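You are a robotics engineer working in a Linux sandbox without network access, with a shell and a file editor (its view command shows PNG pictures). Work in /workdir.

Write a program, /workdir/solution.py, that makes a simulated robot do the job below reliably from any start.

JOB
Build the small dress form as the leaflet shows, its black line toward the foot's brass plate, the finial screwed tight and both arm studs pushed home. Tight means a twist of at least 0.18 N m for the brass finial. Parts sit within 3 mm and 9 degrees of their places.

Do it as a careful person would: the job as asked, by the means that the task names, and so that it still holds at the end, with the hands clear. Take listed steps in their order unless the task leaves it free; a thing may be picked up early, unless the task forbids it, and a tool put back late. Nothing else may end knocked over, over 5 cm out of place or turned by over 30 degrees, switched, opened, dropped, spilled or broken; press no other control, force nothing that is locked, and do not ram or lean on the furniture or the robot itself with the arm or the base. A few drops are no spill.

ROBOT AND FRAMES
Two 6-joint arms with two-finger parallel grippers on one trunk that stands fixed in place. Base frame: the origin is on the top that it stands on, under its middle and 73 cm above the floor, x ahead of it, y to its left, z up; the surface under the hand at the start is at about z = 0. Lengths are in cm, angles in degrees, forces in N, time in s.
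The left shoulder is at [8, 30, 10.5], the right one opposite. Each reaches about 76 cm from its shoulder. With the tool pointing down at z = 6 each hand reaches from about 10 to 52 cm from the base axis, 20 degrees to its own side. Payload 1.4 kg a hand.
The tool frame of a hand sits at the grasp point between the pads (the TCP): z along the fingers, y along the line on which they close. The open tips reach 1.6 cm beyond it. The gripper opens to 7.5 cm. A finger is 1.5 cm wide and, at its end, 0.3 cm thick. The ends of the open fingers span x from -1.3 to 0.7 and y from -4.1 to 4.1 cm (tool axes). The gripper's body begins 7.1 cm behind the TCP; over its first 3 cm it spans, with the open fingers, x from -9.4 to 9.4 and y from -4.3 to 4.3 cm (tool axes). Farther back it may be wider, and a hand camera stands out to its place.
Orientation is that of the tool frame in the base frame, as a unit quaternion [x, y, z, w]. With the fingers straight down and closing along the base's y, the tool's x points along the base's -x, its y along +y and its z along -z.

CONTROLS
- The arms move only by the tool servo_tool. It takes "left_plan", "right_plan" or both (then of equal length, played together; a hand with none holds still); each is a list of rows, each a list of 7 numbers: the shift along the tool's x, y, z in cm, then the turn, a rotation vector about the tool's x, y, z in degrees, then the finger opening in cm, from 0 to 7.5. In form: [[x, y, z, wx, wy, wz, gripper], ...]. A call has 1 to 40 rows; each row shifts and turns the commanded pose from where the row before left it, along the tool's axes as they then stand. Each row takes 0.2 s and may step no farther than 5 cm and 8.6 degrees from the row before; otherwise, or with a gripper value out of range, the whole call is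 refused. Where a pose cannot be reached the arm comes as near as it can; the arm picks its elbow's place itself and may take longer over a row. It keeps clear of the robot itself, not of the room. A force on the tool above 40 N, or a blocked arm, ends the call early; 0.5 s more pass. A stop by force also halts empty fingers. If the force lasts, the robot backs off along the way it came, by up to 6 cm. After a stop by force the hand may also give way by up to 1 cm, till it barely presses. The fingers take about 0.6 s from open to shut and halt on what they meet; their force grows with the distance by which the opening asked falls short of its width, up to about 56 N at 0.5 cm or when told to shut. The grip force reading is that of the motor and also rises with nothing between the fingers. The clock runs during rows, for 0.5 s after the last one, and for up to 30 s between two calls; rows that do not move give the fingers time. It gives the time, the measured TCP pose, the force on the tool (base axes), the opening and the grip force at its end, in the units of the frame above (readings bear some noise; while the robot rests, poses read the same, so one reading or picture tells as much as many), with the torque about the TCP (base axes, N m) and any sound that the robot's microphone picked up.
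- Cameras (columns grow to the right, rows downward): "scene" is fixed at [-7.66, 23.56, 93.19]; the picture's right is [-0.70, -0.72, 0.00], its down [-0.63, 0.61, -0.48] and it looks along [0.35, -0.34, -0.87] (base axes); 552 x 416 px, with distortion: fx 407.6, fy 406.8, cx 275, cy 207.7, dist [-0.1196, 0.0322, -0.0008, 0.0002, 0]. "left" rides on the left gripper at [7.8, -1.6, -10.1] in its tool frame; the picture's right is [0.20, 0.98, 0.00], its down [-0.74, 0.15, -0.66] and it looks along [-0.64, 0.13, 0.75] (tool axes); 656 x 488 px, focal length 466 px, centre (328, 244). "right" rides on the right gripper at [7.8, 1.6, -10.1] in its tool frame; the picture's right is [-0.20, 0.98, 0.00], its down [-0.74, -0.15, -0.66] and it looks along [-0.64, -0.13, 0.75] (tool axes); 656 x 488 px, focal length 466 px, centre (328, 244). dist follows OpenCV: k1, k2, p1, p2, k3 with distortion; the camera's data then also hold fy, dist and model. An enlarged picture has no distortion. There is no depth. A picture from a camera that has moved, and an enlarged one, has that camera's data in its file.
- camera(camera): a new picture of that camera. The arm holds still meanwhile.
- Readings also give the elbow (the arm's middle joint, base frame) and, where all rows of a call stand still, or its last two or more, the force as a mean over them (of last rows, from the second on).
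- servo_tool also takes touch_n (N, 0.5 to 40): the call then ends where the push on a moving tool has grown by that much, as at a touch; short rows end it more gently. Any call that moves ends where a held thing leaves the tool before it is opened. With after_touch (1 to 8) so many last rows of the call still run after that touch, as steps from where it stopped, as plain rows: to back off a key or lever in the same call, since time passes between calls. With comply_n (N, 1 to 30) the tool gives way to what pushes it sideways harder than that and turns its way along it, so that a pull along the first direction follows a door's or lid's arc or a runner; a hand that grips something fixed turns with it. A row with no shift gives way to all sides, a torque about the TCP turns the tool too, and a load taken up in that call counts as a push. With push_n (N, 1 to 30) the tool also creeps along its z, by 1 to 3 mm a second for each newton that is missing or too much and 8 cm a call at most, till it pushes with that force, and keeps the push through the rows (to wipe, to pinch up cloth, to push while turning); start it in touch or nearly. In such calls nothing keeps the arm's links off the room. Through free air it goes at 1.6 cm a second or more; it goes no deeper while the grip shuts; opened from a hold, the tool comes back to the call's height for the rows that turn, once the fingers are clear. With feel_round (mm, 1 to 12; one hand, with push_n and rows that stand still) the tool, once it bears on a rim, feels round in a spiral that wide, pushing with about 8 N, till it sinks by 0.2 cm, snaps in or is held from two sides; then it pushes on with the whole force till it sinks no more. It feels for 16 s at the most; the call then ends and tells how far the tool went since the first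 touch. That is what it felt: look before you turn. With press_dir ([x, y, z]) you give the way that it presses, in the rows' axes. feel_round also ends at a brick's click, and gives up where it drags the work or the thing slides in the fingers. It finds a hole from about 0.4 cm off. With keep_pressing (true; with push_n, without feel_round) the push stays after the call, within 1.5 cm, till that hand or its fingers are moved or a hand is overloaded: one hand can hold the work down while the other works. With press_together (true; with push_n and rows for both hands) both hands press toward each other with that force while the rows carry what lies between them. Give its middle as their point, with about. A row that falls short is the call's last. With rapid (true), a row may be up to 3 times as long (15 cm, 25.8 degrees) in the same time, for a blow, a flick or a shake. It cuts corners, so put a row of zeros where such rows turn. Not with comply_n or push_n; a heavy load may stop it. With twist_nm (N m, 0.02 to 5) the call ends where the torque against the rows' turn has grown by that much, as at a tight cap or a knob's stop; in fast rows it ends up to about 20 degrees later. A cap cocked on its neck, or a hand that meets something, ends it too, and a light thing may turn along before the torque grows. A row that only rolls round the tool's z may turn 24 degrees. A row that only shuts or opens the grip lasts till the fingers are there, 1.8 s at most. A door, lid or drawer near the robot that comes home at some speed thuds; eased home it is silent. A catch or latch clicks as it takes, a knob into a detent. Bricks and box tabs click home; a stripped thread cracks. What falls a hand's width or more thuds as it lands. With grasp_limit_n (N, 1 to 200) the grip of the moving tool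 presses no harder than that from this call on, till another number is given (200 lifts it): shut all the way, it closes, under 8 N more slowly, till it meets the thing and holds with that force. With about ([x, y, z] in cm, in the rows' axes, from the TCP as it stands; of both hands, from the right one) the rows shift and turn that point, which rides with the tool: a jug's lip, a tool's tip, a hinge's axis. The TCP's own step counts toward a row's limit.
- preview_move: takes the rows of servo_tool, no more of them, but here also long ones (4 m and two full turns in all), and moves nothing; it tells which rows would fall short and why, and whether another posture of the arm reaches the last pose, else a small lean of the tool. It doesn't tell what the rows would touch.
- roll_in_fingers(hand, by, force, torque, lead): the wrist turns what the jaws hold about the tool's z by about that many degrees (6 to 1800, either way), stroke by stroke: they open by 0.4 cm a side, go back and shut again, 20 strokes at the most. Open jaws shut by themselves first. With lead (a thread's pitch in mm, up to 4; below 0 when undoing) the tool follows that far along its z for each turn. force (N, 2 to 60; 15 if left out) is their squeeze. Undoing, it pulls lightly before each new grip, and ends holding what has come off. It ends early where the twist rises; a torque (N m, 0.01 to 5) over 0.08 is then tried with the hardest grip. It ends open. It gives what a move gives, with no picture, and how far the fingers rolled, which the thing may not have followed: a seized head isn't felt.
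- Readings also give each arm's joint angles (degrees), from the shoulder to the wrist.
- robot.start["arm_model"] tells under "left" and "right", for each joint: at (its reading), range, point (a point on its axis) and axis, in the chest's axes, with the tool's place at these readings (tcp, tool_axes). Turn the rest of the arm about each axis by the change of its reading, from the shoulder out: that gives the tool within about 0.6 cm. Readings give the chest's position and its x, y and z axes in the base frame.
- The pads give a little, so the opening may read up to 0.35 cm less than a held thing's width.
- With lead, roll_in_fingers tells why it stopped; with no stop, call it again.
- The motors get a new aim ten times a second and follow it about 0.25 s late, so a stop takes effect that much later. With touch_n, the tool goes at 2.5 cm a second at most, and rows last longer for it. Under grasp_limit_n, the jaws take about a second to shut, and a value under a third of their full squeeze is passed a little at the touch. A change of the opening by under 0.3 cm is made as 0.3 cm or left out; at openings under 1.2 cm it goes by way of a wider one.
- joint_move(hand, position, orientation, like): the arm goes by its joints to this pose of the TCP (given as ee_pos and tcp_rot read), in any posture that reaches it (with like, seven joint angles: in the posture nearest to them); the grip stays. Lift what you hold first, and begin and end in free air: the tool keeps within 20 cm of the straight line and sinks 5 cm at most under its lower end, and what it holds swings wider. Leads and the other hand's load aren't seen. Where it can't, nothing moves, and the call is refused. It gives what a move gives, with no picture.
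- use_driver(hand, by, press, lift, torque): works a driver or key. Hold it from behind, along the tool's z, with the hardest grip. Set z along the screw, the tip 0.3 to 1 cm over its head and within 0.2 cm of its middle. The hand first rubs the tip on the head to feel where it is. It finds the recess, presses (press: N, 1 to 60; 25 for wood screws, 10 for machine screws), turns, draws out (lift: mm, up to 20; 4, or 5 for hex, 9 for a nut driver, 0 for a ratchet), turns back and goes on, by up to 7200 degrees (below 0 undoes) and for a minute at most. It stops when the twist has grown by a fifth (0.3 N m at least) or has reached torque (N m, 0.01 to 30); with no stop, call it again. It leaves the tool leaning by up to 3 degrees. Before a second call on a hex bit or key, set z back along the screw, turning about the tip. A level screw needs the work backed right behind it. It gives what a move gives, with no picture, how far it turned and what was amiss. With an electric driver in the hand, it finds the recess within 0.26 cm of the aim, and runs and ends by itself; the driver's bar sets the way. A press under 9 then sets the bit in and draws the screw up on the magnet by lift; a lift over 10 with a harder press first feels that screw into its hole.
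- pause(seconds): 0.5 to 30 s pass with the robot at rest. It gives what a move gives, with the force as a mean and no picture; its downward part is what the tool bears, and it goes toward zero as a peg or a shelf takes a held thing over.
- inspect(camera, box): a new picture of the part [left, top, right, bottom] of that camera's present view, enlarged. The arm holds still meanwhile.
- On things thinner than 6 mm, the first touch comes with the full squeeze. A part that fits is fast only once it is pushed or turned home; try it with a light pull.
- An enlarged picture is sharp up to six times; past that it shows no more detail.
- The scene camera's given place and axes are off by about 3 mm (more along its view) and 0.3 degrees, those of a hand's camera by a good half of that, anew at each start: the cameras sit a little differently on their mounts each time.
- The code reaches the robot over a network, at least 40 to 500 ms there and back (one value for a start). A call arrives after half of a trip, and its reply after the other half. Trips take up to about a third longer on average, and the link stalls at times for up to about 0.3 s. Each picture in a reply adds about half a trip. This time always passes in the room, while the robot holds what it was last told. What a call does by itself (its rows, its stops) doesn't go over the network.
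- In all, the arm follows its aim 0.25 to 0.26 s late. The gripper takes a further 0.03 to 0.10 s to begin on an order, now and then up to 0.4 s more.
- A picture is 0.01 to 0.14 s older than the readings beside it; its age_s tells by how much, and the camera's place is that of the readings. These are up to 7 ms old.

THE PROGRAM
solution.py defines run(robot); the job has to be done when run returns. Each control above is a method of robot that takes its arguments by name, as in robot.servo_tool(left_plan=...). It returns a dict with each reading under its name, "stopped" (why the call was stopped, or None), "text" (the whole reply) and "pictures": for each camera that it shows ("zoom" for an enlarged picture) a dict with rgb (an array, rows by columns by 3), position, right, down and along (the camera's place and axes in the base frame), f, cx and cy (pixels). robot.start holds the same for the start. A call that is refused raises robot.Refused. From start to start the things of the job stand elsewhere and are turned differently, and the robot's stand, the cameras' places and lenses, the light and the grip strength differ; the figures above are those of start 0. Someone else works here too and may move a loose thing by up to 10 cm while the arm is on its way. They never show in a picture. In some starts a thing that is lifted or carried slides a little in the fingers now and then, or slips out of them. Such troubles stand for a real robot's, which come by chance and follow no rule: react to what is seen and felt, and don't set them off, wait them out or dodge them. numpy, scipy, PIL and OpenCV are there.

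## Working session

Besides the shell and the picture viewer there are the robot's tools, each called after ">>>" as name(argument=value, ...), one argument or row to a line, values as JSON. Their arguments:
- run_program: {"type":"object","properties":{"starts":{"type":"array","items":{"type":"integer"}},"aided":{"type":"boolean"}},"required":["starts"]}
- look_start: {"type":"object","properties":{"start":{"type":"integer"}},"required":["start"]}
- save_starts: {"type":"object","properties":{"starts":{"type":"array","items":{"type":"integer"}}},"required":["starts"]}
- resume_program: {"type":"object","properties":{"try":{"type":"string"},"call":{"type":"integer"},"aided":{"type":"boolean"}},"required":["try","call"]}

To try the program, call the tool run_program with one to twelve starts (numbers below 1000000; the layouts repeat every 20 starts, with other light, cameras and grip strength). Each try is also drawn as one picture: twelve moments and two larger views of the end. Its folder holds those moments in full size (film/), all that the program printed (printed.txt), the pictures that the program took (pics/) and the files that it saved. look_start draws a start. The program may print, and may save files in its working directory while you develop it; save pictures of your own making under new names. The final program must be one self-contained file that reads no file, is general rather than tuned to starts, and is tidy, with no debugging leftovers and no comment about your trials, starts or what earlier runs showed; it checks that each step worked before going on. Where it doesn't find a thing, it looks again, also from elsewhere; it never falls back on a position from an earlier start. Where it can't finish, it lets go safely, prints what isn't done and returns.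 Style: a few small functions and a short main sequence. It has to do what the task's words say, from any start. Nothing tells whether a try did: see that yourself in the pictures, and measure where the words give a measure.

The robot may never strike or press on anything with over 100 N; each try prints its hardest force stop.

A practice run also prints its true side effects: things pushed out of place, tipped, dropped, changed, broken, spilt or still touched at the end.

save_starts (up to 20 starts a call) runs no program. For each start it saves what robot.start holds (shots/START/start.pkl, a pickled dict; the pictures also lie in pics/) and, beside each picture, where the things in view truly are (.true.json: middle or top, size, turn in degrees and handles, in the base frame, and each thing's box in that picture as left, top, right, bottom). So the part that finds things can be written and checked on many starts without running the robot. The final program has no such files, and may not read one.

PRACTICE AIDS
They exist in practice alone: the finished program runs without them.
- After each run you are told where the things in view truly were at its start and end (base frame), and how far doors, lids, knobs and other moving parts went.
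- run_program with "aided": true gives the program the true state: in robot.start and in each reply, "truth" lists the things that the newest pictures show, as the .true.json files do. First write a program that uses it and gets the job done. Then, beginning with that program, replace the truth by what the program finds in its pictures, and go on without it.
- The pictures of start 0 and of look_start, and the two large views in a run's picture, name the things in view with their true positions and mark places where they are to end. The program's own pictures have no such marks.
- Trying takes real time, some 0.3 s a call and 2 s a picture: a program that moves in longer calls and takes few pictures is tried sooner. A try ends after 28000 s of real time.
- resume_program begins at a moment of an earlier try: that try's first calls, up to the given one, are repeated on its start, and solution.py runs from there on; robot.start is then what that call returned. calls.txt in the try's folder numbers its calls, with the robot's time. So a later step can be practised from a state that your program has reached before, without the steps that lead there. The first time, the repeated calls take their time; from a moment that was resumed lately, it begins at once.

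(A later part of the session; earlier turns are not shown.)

```bash
cd /workdir; ls; wc -l src/*.py; cat tools/b.sh; cat tools/tidy.py; diff -r src keep/src063 | head -300
```

```text
keep
pics
runs
shots
solution.py
src
start0
tools
v
   378 src/arm.py
    95 src/calib.py
    97 src/dv.py
   111 src/e0.py
   182 src/find.py
   373 src/hand.py
   210 src/job.py
   129 src/kin.py
   291 src/main.py
   234 src/plan.py
   173 src/see.py
   160 src/shapes.py
   341 src/stud.py
   160 src/survey.py
    73 src/world.py
     0 src/x0.py
    20 src/x1.py
    24 src/x10.py
    12 src/x11.py
    13 src/x12.py
     6 src/x13.py
    12 src/x14.py
    12 src/x15.py
    12 src/x16.py
    14 src/x17.py
    14 src/x18.py
     5 src/x19.py
     9 src/x2.py
    15 src/x20.py
    23 src/x21.py
    26 src/x22.py
    33 src/x23.py
    10 src/x24.py
    10 src/x25.py
    19 src/x26.py
     6 src/x27.py
    37 src/x3.py
    19 src/x4.py
    14 src/x5.py
    27 src/x6.py
    31 src/x7.py
    33 src/x8.py
    16 src/x9.py
  3479 total
#!/bin/bash
# usage: b.sh xN [checkpoint.pkl ...]
cd /workdir; f=""; for m in kin shapes see arm world find calib survey hand plan job stud main; do [ -f src/$m.py ] && f="$f src/$m.py"; done
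cat $f src/dv.py src/$1.py > solution.py; shift
if [ -n "$1" ]; then echo "STATE='$(for c in "$@"; do base64 -w0 $c; echo -n ' '; done)'" >> solution.py
for c in "$@"; do python3 -c "import pickle;print('$c call',pickle.load(open('$c','rb'))['calls'])"; done; fi
python3 -c "import ast;ast.parse(open('solution.py').read())"
import ast,sys,re,builtins
mods='kin shapes see arm world find calib survey hand plan job stud main'.split()
s=''.join(l for m in mods for l in open(f'/workdir/src/{m}.py') if not l.rstrip().endswith('#dev'))
out=sys.argv[1] if len(sys.argv)>1 else '/workdir/solution.py'
open(out,'w').write(s)
t=ast.parse(s)
loads={n.id for n in ast.walk(t) if isinstance(n,ast.Name) and isinstance(n.ctx,ast.Load)}
stores={n.id for n in ast.walk(t) if isinstance(n,ast.Name) and not isinstance(n.ctx,ast.Load)}|{n.arg for n in ast.walk(t) if isinstance(n,ast.arg)}|{n.name for n in ast.walk(t) if isinstance(n,(ast.FunctionDef,ast.ClassDef,ast.ExceptHandler))}|{(a.asname or a.name) for n in ast.walk(t) if isinstance(n,(ast.Import,ast.ImportFrom)) for a in n.names}
attrs={n.attr for n in ast.walk(t) if isinstance(n,ast.Attribute) and isinstance(n.ctx,ast.Load)}
print('lines',s.count('\n'),'chars',len(s),'longest',max(map(len,s.split('\n'))))
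print('undefined',loads-stores-set(dir(builtins)))
print('unused',{x for x in stores-loads-attrs if x})
print('unused attrs',{n.attr for n in ast.walk(t) if isinstance(n,ast.Attribute) and isinstance(n.ctx,ast.Store)}-attrs)
for f in ast.walk(t):
    if isinstance(f,ast.FunctionDef):
        L={n.id for n in ast.walk(f) if isinstance(n,ast.Name) and isinstance(n.ctx,ast.Load)}
        S={n.id for n in ast.walk(f) if isinstance(n,ast.Name) and isinstance(n.ctx,ast.Store)}|{n.arg for n in ast.walk(f) if isinstance(n,ast.arg)}
        if S-L-{'_','self'}: print(' local unused',f.name,S-L-{'_','self'})
print('dev words',re.findall(r'.*(?:dev_|truth|checkpoint).*',s))
diff -r src/arm.py keep/src063/arm.py
291c291
<         self.posture, last = q, np.inf
---
>         self.posture = q
300,304d299
<             if shift > max(0.85, 0.7 * last):
<                 self.bias = np.zeros(6)
<                 self.go((before, 0, 3))
<                 raise Trouble(f"something holds the {self.hand} hand off")
<             last = shift
diff -r src/find.py keep/src063/find.py
14c14
<            "column": (0, 92), "stem": (0, 90, 180), "neck": (0, 93, 180), "neck plate": (0, 90), "finial": (0, 88, 143, 180)}
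---
>            "stem": (0, 90, 180), "neck": (0, 93, 180), "neck plate": (0, 90), "finial": (0, 88, 143, 180)}
31,35d30
< def spun(angle):
<     """A turn about a thing's own axis."""
<     return pose(rotation=rot(2, angle))
< 
< 
55,56c50
<     rest = resting(name, middle_of(name, place), heading, pitch)
<     return rest @ spun(90 * round(heading_of(inv(rest) @ place) / 90)) if name == "column" else rest
---
>     return resting(name, middle_of(name, place), heading, pitch)
152,169d145
< 
< 
< def lying_column(view):
<     """The best fit of the column as it lies anywhere in a view, judged by its whole length and by its lower end."""
<     skip, pitch, found = ("column",), PITCHES["column"][1], Fit(None, 0.0, 0.0)
<     middles = np.mgrid[2:70:8, -68:69:8, 1:2].reshape(3, -1).T
<     guesses = resting("column", middles[view.frames(middles), None], np.arange(0, 180, 4), pitch).reshape(-1, 4, 4)
<     shown = view.shows(apply(guesses, np.linspace((0, 0, 2), (0, 0, 23), 4)).reshape(-1, 3), skip).reshape(-1, 4)
<     for _, start in search(view, MESHES["column"], guesses[shown.sum(1) > 2], 4.5, ON_TABLE, skip, detail=4)[:6]:
<         for by, roll in ((0, 0), (0, 90), (180, 0), (180, 90)):
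<             guess = resting("column", middle_of("column", start), heading_of(start[:, 2:]) + by, pitch) @ spun(roll)
<             end = fit([view], MESHES["column end"], guess @ up(np.arange(-4, 5, 2)), 1.5, ON_TABLE, skip)
<             turns = [nudge(end.pose, end.pose[:3, 3], np.array([0, 0, 0, 0, 0, angle])) for angle in np.arange(-8, 9)]
<             whole = fit([view], MESHES["column"], turns, 0.5, ON_TABLE, skip)
<             dev_log("  bar", middle_of("column", whole.pose), heading_of(whole.pose[:, 2:]), roll, end.score, end.seen, whole.score, whole.seen, quiet=True)  #dev
<             if min(whole.seen, end.seen) > 0.5 and (whole.score + end.score) / 2 > found.score:
<                 found = whole._replace(score=(whole.score + end.score) / 2)
<     return found
diff -r src/hand.py keep/src063/hand.py
373c373
<     return triangulate(both_views(arm, arm.held in RACKED) + earlier, stack(arm.places), mouth[:3, 3], 0.32) @ mouth
---
>     return triangulate(both_views(arm, arm.held == "column") + earlier, stack(arm.places), mouth[:3, 3], 0.32) @ mouth
diff -r src/main.py keep/src063/main.py
131,132c131,133
<         leans = [lean for lean in (lean_from_sides(cell), lean_from_above(cell)) if lean is not None]
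<         if not leans:
---
>         lean, finial = lean_from_above(cell), cell.places["finial"]
>         lean = lean_from_sides(cell) if lean is None else lean
>         if lean is None:
134,135d134
<         lean, finial = np.average(leans, 0, (2, 1)[:len(leans)]), cell.places["finial"]
<         dev_log("LEANS", leans)  #dev
195,196d193
<         if arm.held in STUDS and arm.aim[2, 3] > 15:
<             ways = (arm.aim @ arm.hold @ up(3) @ inv(arm.hold))[None]
diff -r src/plan.py keep/src063/plan.py
61c61
<                 for y, height, opening, headings in ((3, 2.9, 5.5, (0, 90, 180, 270)), (-3.8, 4.2, 4.2, (0, 180)))
---
>                 for y, height, opening, headings in ((3, 2.9, 5.5, (0, 90, 180, 270)), (-3.8, 4.2, 4.2, (90, 270)))
diff -r src/stud.py keep/src063/stud.py
181,193d180
< def holds_hand(arm, mouth):
<     """Wiggle a stud into the hole under its tip. If it is in, it keeps the hand from going up or down: returns that height."""
<     leg, heights = partial(stud_leg, arm, mouth), []
<     arm.go(*[leg(-1.8, *way, 3) for way in WIGGLE])
<     for down in (1, -1):
<         arm.go(leg(-1.3, down, push=1.5, rows=7))
<         heights.append((arm.tool @ arm.hold - mouth)[2, 3])
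<     arm.go(leg(-1.3, push=1.5))
<     dev_log("caught", np.array(heights), true_studs(arm), quiet=True)  #dev
<     if np.ptp(heights) < 0.22 and -1.2 < np.mean(heights) < 0.45:
<         return np.mean(heights)
< 
< 
195,207c182,194
<     """Work a stud in and make good how it has swung in the fingers; returns whether it is in.
< 
<     A stud that is in is not drawn back for another try, as it would drag the form along."""
<     leg, height = partial(stud_leg, arm, mouth), None
<     with suppress(OutOfReach, Lost):
<         for tolerance in (0.5, 0.65, 0.8, 0.8):
<             height = holds_hand(arm, mouth)
<             if height is None:
<                 return False
<             if height < -0.2:
<                 holds = swing(np.arange(-20, 21)) @ arm.hold
<                 arm.hold = holds[np.abs((arm.tool @ (holds - arm.hold))[:, 2, 3] + height).argmin()]
<                 continue
---
>     """Wiggle a stud into the hole under its tip. Returns whether it is in: then it keeps the hand from going up or down."""
>     leg = partial(stud_leg, arm, mouth)
>     for _ in range(4):
>         arm.go(*[leg(-1.8, *way, 3) for way in WIGGLE])
>         heights = []
>         for down in (1, -1):
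>             arm.go(leg(-1.3, down, push=1.5, rows=7))
>             heights.append((arm.tool @ arm.hold - mouth)[2, 3])
>         arm.go(leg(-1.3, push=1.5))
>         dev_log("caught", np.array(heights), true_studs(arm), quiet=True)  #dev
>         if np.ptp(heights) > 0.22 or not -1.2 < np.mean(heights) < 0.45:
>             return False
>         if np.mean(heights) > -0.2:
210,213c197,203
<             if np.hypot(*miss) < tolerance:
<                 break
<         arm.go(*[leg(-1.8, *way, 3) for way in WIGGLE], leg(-1.3, -0.1, push=0.5))
<     return height is not None
---
>             if np.hypot(*miss) < 0.5:
>                 return True
>         else:
>             holds = swing(np.arange(-20, 21)) @ arm.hold
>             lifts = (arm.tool @ (holds - arm.hold))[:, 2, 3]
>             arm.hold = holds[np.abs(lifts + np.mean(heights)).argmin()]
>     return False
239a230
>                 arm.go(*[leg(-1.8, *way, 3) for way in WIGGLE], leg(-1.3, -0.1, push=0.5))
```

```bash
cd /workdir; cat src/find.py src/world.py src/survey.py
```

```text
# ---------------------------------------------------------------- finding things

# Lightness, warmth and greenness against the table's.
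TINTS = {"foot": (-0.6, 0.3, 0), "holder": (-0.1, 0.25, 0), "stem": (-0.8, 0.63, -0.06), "neck": (-0.05, 0.25, 0),
         "hem plate": (-0.4, 0.75, -0.03), "neck plate": (-0.6, 0.68, 0), "finial": (-0.45, 1.0, 0.32),
         **dict.fromkeys(LINED, (0.05, 0.55, 0.05)), **dict.fromkeys(STUDS, (-0.7, 0.68, 0))}
TINT_SPREAD = np.array([0.3, 0.17, 0.065])
DIM_EDGED = ("foot", "holder", "stem", "finial")
ON_TABLE = (3, 3, 0.2, 0.6, 0.6, 12)
# How far a thing's axis can be from upright when it has come to rest; the first is the way that it is wanted.
PITCHES = {**dict.fromkeys(BLOCKS, (0,)), **dict.fromkeys(LINED, (0, 180)), **dict.fromkeys(STUDS, (66, 90, 180)),
           "column": (0, 92), "stem": (0, 90, 180), "neck": (0, 93, 180), "neck plate": (0, 90), "finial": (0, 88, 143, 180)}


def tint(rgb):
    return np.log(rgb + 5.0) @ np.array([[1 / 3, 1, -0.5], [1 / 3, 0, 1], [1 / 3, -1, -0.5]])


def table_tint(view):
    tints = tint(view.rgb[::8, ::8].reshape(-1, 3))
    tints = tints[tints[:, 0] > 4]
    return np.median(tints[tints[:, 1] <= np.percentile(tints[:, 1], 4) + 0.13], 0)


def upright(position, heading):
    return pose(np.asarray(position) * [1, 1, 0], rot(2, heading))


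def spun(angle):
    """A turn about a thing's own axis."""
    return pose(rotation=rot(2, angle))


def pitch_of(place):
    return np.degrees(np.arccos(place[..., 2, 2].clip(-1, 1)))


def middle_of(name, place):
    return apply(place, [0, 0, np.mean(BLOCKS[name][0][5:])])[0]


def resting(name, position, heading, pitch):
    """The pose of a thing that touches the table, with its middle over a position."""
    tipped = pose(rotation=rot(1, pitch)) @ pose(-middle_of(name, np.eye(4)))
    lowest = apply(tipped, MESHES[name].edges[:, 0])[:, 2].min()
    return upright(position, heading) @ pose([0, 0, -lowest]) @ tipped


def settled(name, place):
    """The rest that a thing comes to from a pose."""
    pitch = min(PITCHES[name], key=lambda pitch: abs(pitch - pitch_of(place)))
    heading = heading_of(place[:, 2:]) if pitch % 180 else heading_of(place) + pitch
    rest = resting(name, middle_of(name, place), heading, pitch)
    return rest @ spun(90 * round(heading_of(inv(rest) @ place) / 90)) if name == "column" else rest


def toppled(name, place):
    return pitch_of(settled(name, place)) > PITCHES[name][0] + 45


def pitch_for(name, place):
    """The pitch at which to set down a thing that is taken in this pose."""
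    return pitch_of(settled(name, place)) if toppled(name, place) else PITCHES[name][0]


def perch(places, name, point):
    """The shift up onto the plate of the foot or the holder, for a small thing that is over one of them."""
    plates = [plate for plate in ("foot", "holder") if plate in places and name in (*ROUND, *STUDS)]
    under = [BLOCKS[plate][0][6] for plate in plates if free_space({plate: places[plate]}, np.r_[point[:2], 0.3]) < 0]
    return up(max(under, default=0))


def find_leaflet(view):
    """The leaflet is the bright face with print all over it."""
    grey = view.rgb.mean(2).astype("f4")
    paper = cv2.morphologyEx(grey, cv2.MORPH_CLOSE, np.ones((5, 5)))
    ink = np.argwhere((grey < 0.8 * paper) & (np.log(paper + 5) > table_tint(view)[0] + 0.25))[:, ::-1]
    ink = view.on_level(ink[::len(ink) // 1500 + 1], 13)
    ink = ink[view.shows(ink)]
    middle = ink[cdist(ink, ink).clip(0, 25).sum(1).argmin()]
    facing = np.degrees(np.arctan2(middle[1], middle[0])) - 90
    guesses = upright(middle, facing + np.arange(-75, 76, 3))
    for reach in (14, 3):
        guesses = [place for _, place in search(view, MESHES["leaflet"], guesses, reach, ON_TABLE, detail=2)]
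    return fit([view], MESHES["leaflet"], guesses[:8], 1.5, ON_TABLE)


def blobs(view, known, warm=0.15, height=1.0, apart=1.0):
    """Middles and radii of the patches over the table that are warmer in colour than it, apart from the known things."""
    grid = np.moveaxis(np.mgrid[-6:76:0.4, -80:80:0.4, 1:2], 0, -1)[:, :, 0] * [1, 1, height]
    colours = sample(view.rgb, view.project(grid))
    warmth = tint(cv2.GaussianBlur(colours.astype("f4"), (0, 0), 0.8))[..., 1] - table_tint(view)[1]
    seen = view.shows(grid[::2, ::2].reshape(-1, 3)).reshape(grid[::2, ::2].shape[:2])
    seen = (cv2.resize(seen.astype("u1"), grid.shape[1::-1]) > 0) & colours.any(-1)
    table = cv2.morphologyEx((seen & (warmth < 0.13)).astype("u1"), cv2.MORPH_OPEN, np.ones((5, 5)))
    if not table.any():
        return []
    top = cv2.fillConvexPoly(0 * table, cv2.convexHull(cv2.findNonZero(table)), 1)
    other = cv2.morphologyEx(top & seen & (warmth > warm), cv2.MORPH_CLOSE, np.ones((5, 5)))
    depth = 0.4 * cv2.GaussianBlur(cv2.distanceTransform(other, cv2.DIST_L2, 5), (0, 0), 1)
    peaks = (depth > 0.6) & (depth == cv2.dilate(depth, np.ones((7, 7)))) & (free_space(known, grid) > apart)
    found = []
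    for radius, *middle in sorted(np.c_[depth[peaks], grid[peaks]].tolist(), reverse=True):
        if all(np.linalg.norm(middle - before) > size + radius for before, size in found):
            found.append((np.array(middle), radius))
    return found


def tint_miss(view, name, place):
    """How far the colour inside a thing's outline is from what it should be, in spreads."""
    points = visible_outline(view, MESHES[name], place, (name,))[0]
    colour = np.median(sample(view.rgb, view.project(0.8 * points + 0.2 * points.mean(0))), 0)
    return np.linalg.norm((tint(colour) - table_tint(view) - TINTS[name]) / TINT_SPREAD)


def line_vote(view, name, place):
    """1 if the black line shows where this pose has it, -1 if that side is bare, 0 if it cannot be seen."""
    front = SHAPES[name][0][:-2, 36]
    heights = np.linspace(0.25, front[-1, 2] - 0.25, 20)
    line = np.c_[0 * heights, np.interp(heights, front[:, 2], front[:, 1]), heights]
    sight = apply(inv(place), view.eye) - line
    normals = np.cross([1, 0, 0], np.gradient(line, axis=0))
    facing = (normals * sight).sum(1) / np.linalg.norm(normals, axis=1) / np.linalg.norm(sight, axis=1)
    line = line[(facing * view.scale(place[:3, 3]) > 4.5) & (facing > 0.2) & view.shows(apply(place, line), (name,))
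                & ~MESHES[name].hides(sight[0] + line[0], line)]
    if len(line) < 7:
        return 0
    across = np.linspace(-0.8, 0.8, 33)
    band = apply(place, line[:, None] + np.c_[across, 0.05 * across**2, 0 * across])
    profile = sample(view.rgb, view.project(band)).mean((0, 2))
    dip = (1 - profile[7:-7] / (np.minimum(profile[:-14], profile[14:]) + 1)).max()
    dev_options([(dip, Fit(0, len(line), 0))])  #dev
    return int(dip > 0.18) - int(dip < 0.06)


def identify(view, known, name, mesh, middle, pitch):
    """The best fit of a thing that rests near a point, turned any way."""
    even = name in (*ROUND, *STUDS) and pitch % 180 == 0
    guesses = perch(known, name, middle) @ resting(name, middle, [0] if even else np.arange(0, 360, 12), pitch)
    starts = search(view, mesh, guesses, 1.5 + 0.6 * BLOCKS[name][0][3], ON_TABLE, (name,), detail=8)
    places = [place for _, place in starts] or list(guesses)
    trials = [[place] for place in places] if pitch % 180 else [
        [nudge(place, middle_of(name, place), np.array([0, 0, 0, 0, 0, by]))
         for place in places[:3] for by in ([0] if even else [-4, 0, 4])]]
    found = max((fit([view], mesh, trial, 0.7, ON_TABLE, (name,)) for trial in trials), key=lambda found: found.score)
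    if found.score < 0.3 or found.seen < 0.5:
        return found._replace(score=0.0)
    miss = max(tint_miss(view, name, found.pose) - 2, 0)
    return found._replace(score=found.score + 0.1 * ((name in DIM_EDGED) - miss + found.seen - 1))


def lying_column(view):
    """The best fit of the column as it lies anywhere in a view, judged by its whole length and by its lower end."""
    skip, pitch, found = ("column",), PITCHES["column"][1], Fit(None, 0.0, 0.0)
    middles = np.mgrid[2:70:8, -68:69:8, 1:2].reshape(3, -1).T
    guesses = resting("column", middles[view.frames(middles), None], np.arange(0, 180, 4), pitch).reshape(-1, 4, 4)
    shown = view.shows(apply(guesses, np.linspace((0, 0, 2), (0, 0, 23), 4)).reshape(-1, 3), skip).reshape(-1, 4)
    for _, start in search(view, MESHES["column"], guesses[shown.sum(1) > 2], 4.5, ON_TABLE, skip, detail=4)[:6]:
        for by, roll in ((0, 0), (0, 90), (180, 0), (180, 90)):
            guess = resting("column", middle_of("column", start), heading_of(start[:, 2:]) + by, pitch) @ spun(roll)
            end = fit([view], MESHES["column end"], guess @ up(np.arange(-4, 5, 2)), 1.5, ON_TABLE, skip)
            turns = [nudge(end.pose, end.pose[:3, 3], np.array([0, 0, 0, 0, 0, angle])) for angle in np.arange(-8, 9)]
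            whole = fit([view], MESHES["column"], turns, 0.5, ON_TABLE, skip)
            dev_log("  bar", middle_of("column", whole.pose), heading_of(whole.pose[:, 2:]), roll, end.score, end.seen, whole.score, whole.seen, quiet=True)  #dev
            if min(whole.seen, end.seen) > 0.5 and (whole.score + end.score) / 2 > found.score:
                found = whole._replace(score=(whole.score + end.score) / 2)
    return found


def sightings(view, known, meshes, kinds):
    """For each patch on the table, the name and fit that explain it best; kinds are the names and pitches to try."""
    found = []
    may_have_rolled = any(pitch for _, pitch in kinds)
    for middle, radius in blobs(view, known) + (blobs(view, known, 0.45, 1.7, 0.2) if may_have_rolled else []):
        options = [(name, identify(view, known, name, meshes[name], middle, pitch)) for name, pitch in kinds
                   if 0.35 * BLOCKS[name][0][3] < radius < BLOCKS[name][0][3] + 2]
        if options:
            found.append(max(options, key=lambda option: option[1].score))
            dev_log("  blob", middle[:2], radius, [(n, int(pitch_of(f.pose)), round(float(f.score), 2)) for n, f in sorted(options, key=lambda o: -o[1].score)[:3]], quiet=True)  #dev
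    return found


# ---------------------------------------------------------------- the work cell

MAST = np.array([(-0.3 * max(z - 8, 0), 0, z, 5.5 if z < 9 else 3) for z in range(2, 66, 3)])
TABLE_CELLS = np.array([(x, y, 1.0) for x in range(2, 69, 6) for y in range(-66, 67, 6)
                        if 7 < np.hypot(x - 6, abs(y) - 30) < 64 and np.hypot(x, y) > 6])


class Cell:
    """The robot's arms, its scene camera and where the things are believed to be."""

    def __init__(self, robot):
        self.robot, self.places = robot, {}
        self.top, self.holder_place, self.fallen, self.twists = None, None, set(), []
        self.left, self.right = self.arms = [Arm(robot, hand, self.places) for hand in ("left", "right")]
        self.left.other, self.right.other = self.right, self.left
        self.scene = View(robot.camera(camera="scene")["pictures"]["scene"], self.blocked)

    def blocked(self, eye, points, skip):
        hidden = near_sight_lines(eye, points, MAST[:, :3], MAST[:, 3]).any(0)
        return hidden | self.left.hides(eye, points) | self.right.hides(eye, points) | behind_things(
            self.places, eye, points, skip)

    def overview(self, points, zoom=5):
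        """One large scene picture, put together from enlarged tiles round the points at one exposure."""
        wide = View(self.robot.camera(camera="scene")["pictures"]["scene"], self.blocked)
        size, view = np.array(wide.rgb.shape[1::-1]), copy(wide)
        view.f, view.centre, view.bend = zoom * view.f, 0.56 * zoom * size, (0, 0)
        view.rgb = np.zeros((*(2 * view.centre[::-1]).astype(int), 3), np.uint8)
        around = (points[:, None] + [(x, y, z) for x in (-6, 6) for y in (-6, 6) for z in (-1, 3)]).reshape(-1, 3)
        for tile in np.unique(wide.project(around[wide.frames(around)]) // (size / zoom), axis=0):
            corners = np.clip([tile * size / zoom - 9, (tile + 1) * size / zoom + 9], 0, size).astype(int)
            part = View(self.robot.inspect(camera="scene", box=corners.ravel().tolist())["pictures"]["zoom"])
            pixels = RANDOM.uniform(0.1, 0.9, (2000, 2)) * size
            before = sample(wide.rgb, wide.project(part.on_level(pixels, 0)))
            gain = np.median((before + 1.0) / (sample(part.rgb, pixels) + 1.0), 0)
            ratio = view.f / part.f
            cv2.warpAffine((part.rgb * gain).clip(0, 255).astype(np.uint8),
                           np.c_[ratio * np.eye(2), view.centre - ratio * part.centre],
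                           view.rgb.shape[1::-1], view.rgb, borderMode=cv2.BORDER_TRANSPARENT)
        return view


def rise(arm):
    """Straight up from the start pose with narrow fingers, as tall things may stand close by."""
    arm.opening, start, azimuth = 1.0, arm.aim, arm.posture[0]
    pivot, tilts, legs = apply(start, [0.6, 0, -8])[0], np.arange(0, 60, 0.5), []
    for height in range(2, 21, 2):
        swings = rot(2, azimuth) @ rot(1, -tilts) @ rot(2, -azimuth)
        tools = pose(pivot + [0, 0, height], swings) @ pose(-pivot) @ start
        legs.append((tools[np.argmax(arm.joints(tools)[1] > 2)], 0, 1))
    arm.go(*legs)


def stand_aside(arm, eye, points):
    """Take a high posture that hides few of the points from the eye."""
    outward = 1 if arm.hand == "left" else -1
    postures = np.array([(outward * yaw, *bends, 0, 0) for yaw in range(0, 136, 15)
                         for bends in ((-72, 150, 5), (-45, 105, 15), (-20, 110, 60), (20, 70, 70), (45, 75, 0))], float)
    postures = postures[arm.room(postures) > 3]
    hidden = [arm.hides(eye, points, q).sum() + np.abs(q - arm.posture).max() / 100 for q in postures]
    if hidden:
        arm.travel(arm.tool_at(postures[np.argmin(hidden)]))


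def rest(arm):
    """Fold an arm back, out of the other one's way."""
    outward = 1 if arm.hand == "left" else -1
    postures = np.array([(outward * yaw, -50, 120, 10, 0, 0) for yaw in (25, 45, 5, 70, -10, 100, 125)], float)
    posture = postures[np.argmax(arm.room(postures, alone=True) > 4)]
    if np.abs(posture - arm.posture).max() > 5:
        arm.travel(arm.tool_at(posture))


# ---------------------------------------------------------------- looking round

STANDING = ("foot", "holder", *LOOSE)
NEIGHBOURHOOD = np.array([(x, y, 1.7) for x in range(-15, 16, 3) for y in range(-15, 16, 3) if np.hypot(x, y) < 15])


class Missing(Trouble):
    """A search of the whole table has not turned a thing up."""


def clear_in(view, points):
    """Whether a view shows the table all round each point."""
    around = points[:, None] + [(x, y, 0) for x in (-3, 0, 3) for y in (-3, 0, 3)]
    return view.shows(around.reshape(-1, 3)).reshape(-1, 9).all(1)


class Search:
    """Looks for things, each given with what rides on it; meanwhile the arms keep off the places not yet seen."""

    def __init__(self, cell, groups, likely=TABLE_CELLS, tipped=()):
        self.cell, self.groups, self.seen = cell, groups, []
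        self.unseen = self.likely = likely
        self.kinds = [*((name, 0) for name in STANDING), *tipped]
        self.meshes = {**MESHES, **{name: joined(group) for name, group in groups.items()}}

    @property
    def missing(self):
        return [name for name in self.groups if name not in self.cell.places]

    def forget(self, names):
        for member in [member for name in names for member in self.groups[name]]:
            self.cell.places.pop(member, None)

    def enter(self, view, names, seen, steep=0.0):
        """Add a view's sightings to those so far, and give each thing the best one that no other has claimed."""
        places = self.cell.places
        self.forget(names)
        for name, found in sightings(view, places, self.meshes, self.kinds):
            if found.score > 0.48 and unit(view.eye - found.pose[:3, 3])[2] > steep:
                seen.append((name, found))
                dev_log("seen", name, found.score, found.pose[:3, 3], quiet=True)  #dev
        for name, found in sorted(seen, key=lambda item: -item[1].score):
            place = perch(places, name, middle_of(name, found.pose)) @ settled(name, found.pose)
            if name in names and name not in places and free_space(places, middle_of(name, place)) > 0.35:
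                put(places, self.groups[name], place)

    def cross_off(self, done):
        self.unseen = self.unseen[~done & (free_space(self.cell.places, self.unseen) > 0.25)]
        roomy = (free_space(self.cell.places, self.unseen) > 4) & (free_space({}, self.unseen) > 12)
        tops = np.where(roomy & any("column" in self.groups[name] for name in self.missing), 26, 3)
        for arm in self.cell.arms:
            arm.hazards = np.c_[self.unseen[:, :2], tops] if self.missing else []

    def from_above(self):
        shown = self.cell.scene.shows(self.unseen)
        if shown.any():
            self.enter(self.cell.overview(self.unseen[shown]), self.groups, self.seen)
        self.cross_off(clear_in(self.cell.scene, self.unseen))

    def from_above_again(self, rounds=3):
        for _ in range(rounds):
            if self.missing:
                for arm in self.cell.arms:
                    stand_aside(arm, self.cell.scene.eye, self.unseen[~self.cell.scene.shows(self.unseen)])
                self.from_above()

    def from_hands(self, looks=24):
        for look in range(looks):
            if not self.missing:
                return
            arm = self.cell.arms[look // 2 % 2]
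            rest(arm.other)
            tools = viewpoints(arm)
            among = cdist(self.unseen, [place[:3, 3] for place in arm.places.values()]).min(1, initial=99)
            worth = np.exp(-among / 15) / (1 + 4 * self.cell.scene.shows(self.unseen))
            tools = tools[np.argsort(in_frame(arm, tools, self.unseen, steep=0.55) @ worth)[-20:]]
            hidden = [behind_things(arm.places, eye, self.unseen, ()) for eye in (tools @ arm.mount)[:, :3, 3]]
            covered = in_frame(arm, tools, self.unseen, steep=0.55) > hidden
            if not covered.any():
                self.unseen = self.unseen if look % 4 else self.likely
                continue
            best = (covered @ worth).argmax()
            arm.travel(tools[best])
            arm.jaws(7.5)
            self.enter(arm.look(), self.missing, [], steep=0.42)
            dev_log("hand search", arm.hand, len(self.unseen), covered[best].sum(), self.missing, quiet=True)  #dev
            self.cross_off(covered[best])


def survey(cell):
    """Find everything and calibrate both arms."""
    if "leaflet" not in cell.places:
        leaflet = find_leaflet(cell.scene)
        if leaflet.score < 0.5:
            raise Trouble("cannot find the leaflet")
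        cell.places["leaflet"] = leaflet.pose
    hunt = Search(cell, {name: {name: np.eye(4), **(RACKED if name == "holder" else {})} for name in STANDING})
    hunt.from_above()
    for arm in cell.arms:
        if arm.mount is None and arm.width > 7:
            arm.anchor()
            rise(arm)
    hunt.from_above_again()
    dev_log("missing", hunt.missing, quiet=True)  #dev
    if len(hunt.missing) == len(STANDING):
        raise Trouble("cannot find any of the parts")
    for arm in cell.arms:
        if arm.doubt:
            rest(arm.other)
            calibrate(arm)
    hunt.from_hands()
    if hunt.missing:
        raise Missing("cannot find: " + ", ".join(hunt.missing))
    corners = [place[:2, 3] for place in cell.places.values()] + [base[:2] for base in BASE.values()]
    cell.top, cell.holder_place = cv2.convexHull(np.array(corners, "f4")), cell.places["holder"]


def company(places, name):
    """The things that sit together with this one on the holder or the foot, each as it sits on the first."""
    group = [name]
    for carrier, members in (("holder", RACKED), ("foot", (*SEATS, *STUDS))):
        if carrier in places:
            offsets = {other: (places[other] - places[carrier])[:3, 3] for other in members if other in places}
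            riders = [other for other, (x, y, z) in offsets.items()
                      if np.hypot(x, y) < 5.8 and z > (0.6 if other == "column" else 3.2)]
            group = [carrier, *riders] if name in (carrier, *riders) else group
    return {member: inv(places[group[0]]) @ places[member] for member in group}


def put(places, group, place):
    places.update({member: place @ at for member, at in group.items()})


def find_again(cell, name):
    """Look for a thing that has left its place, nearby first."""
    group = company(cell.places, name)
    name, before = next(iter(group)), {member: cell.places[member] for member in group}
    tipped = [(name, pitch) for pitch in PITCHES[name] if 0 < pitch < 180 + (name in (*cell.fallen, *STUDS))]
    try:
        for near, looks in ((before[name][:3, 3] * [1, 1, 0] + NEIGHBOURHOOD, 6), (TABLE_CELLS, 20)):
            for arm in cell.arms:
                stand_aside(arm, cell.scene.eye, near)
            hunt = Search(cell, {name: group}, near, tipped)
            hunt.forget([name])
            hunt.from_above()
            hunt.from_hands(looks)
            if not hunt.missing:
                if pitch_of(cell.places[name]) > 45:
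                    cell.fallen.add(name)
                if name == "holder" and name not in cell.fallen:
                    cell.holder_place = cell.places[name]
                dev_log("found again", name, cell.places[name][:3, 3], pitch_of(cell.places[name]))  #dev
                return
        raise Missing(f"cannot find the {name}")
    finally:
        cell.places.update({**before, **cell.places})
        for arm in cell.arms:
            arm.hazards = []
```

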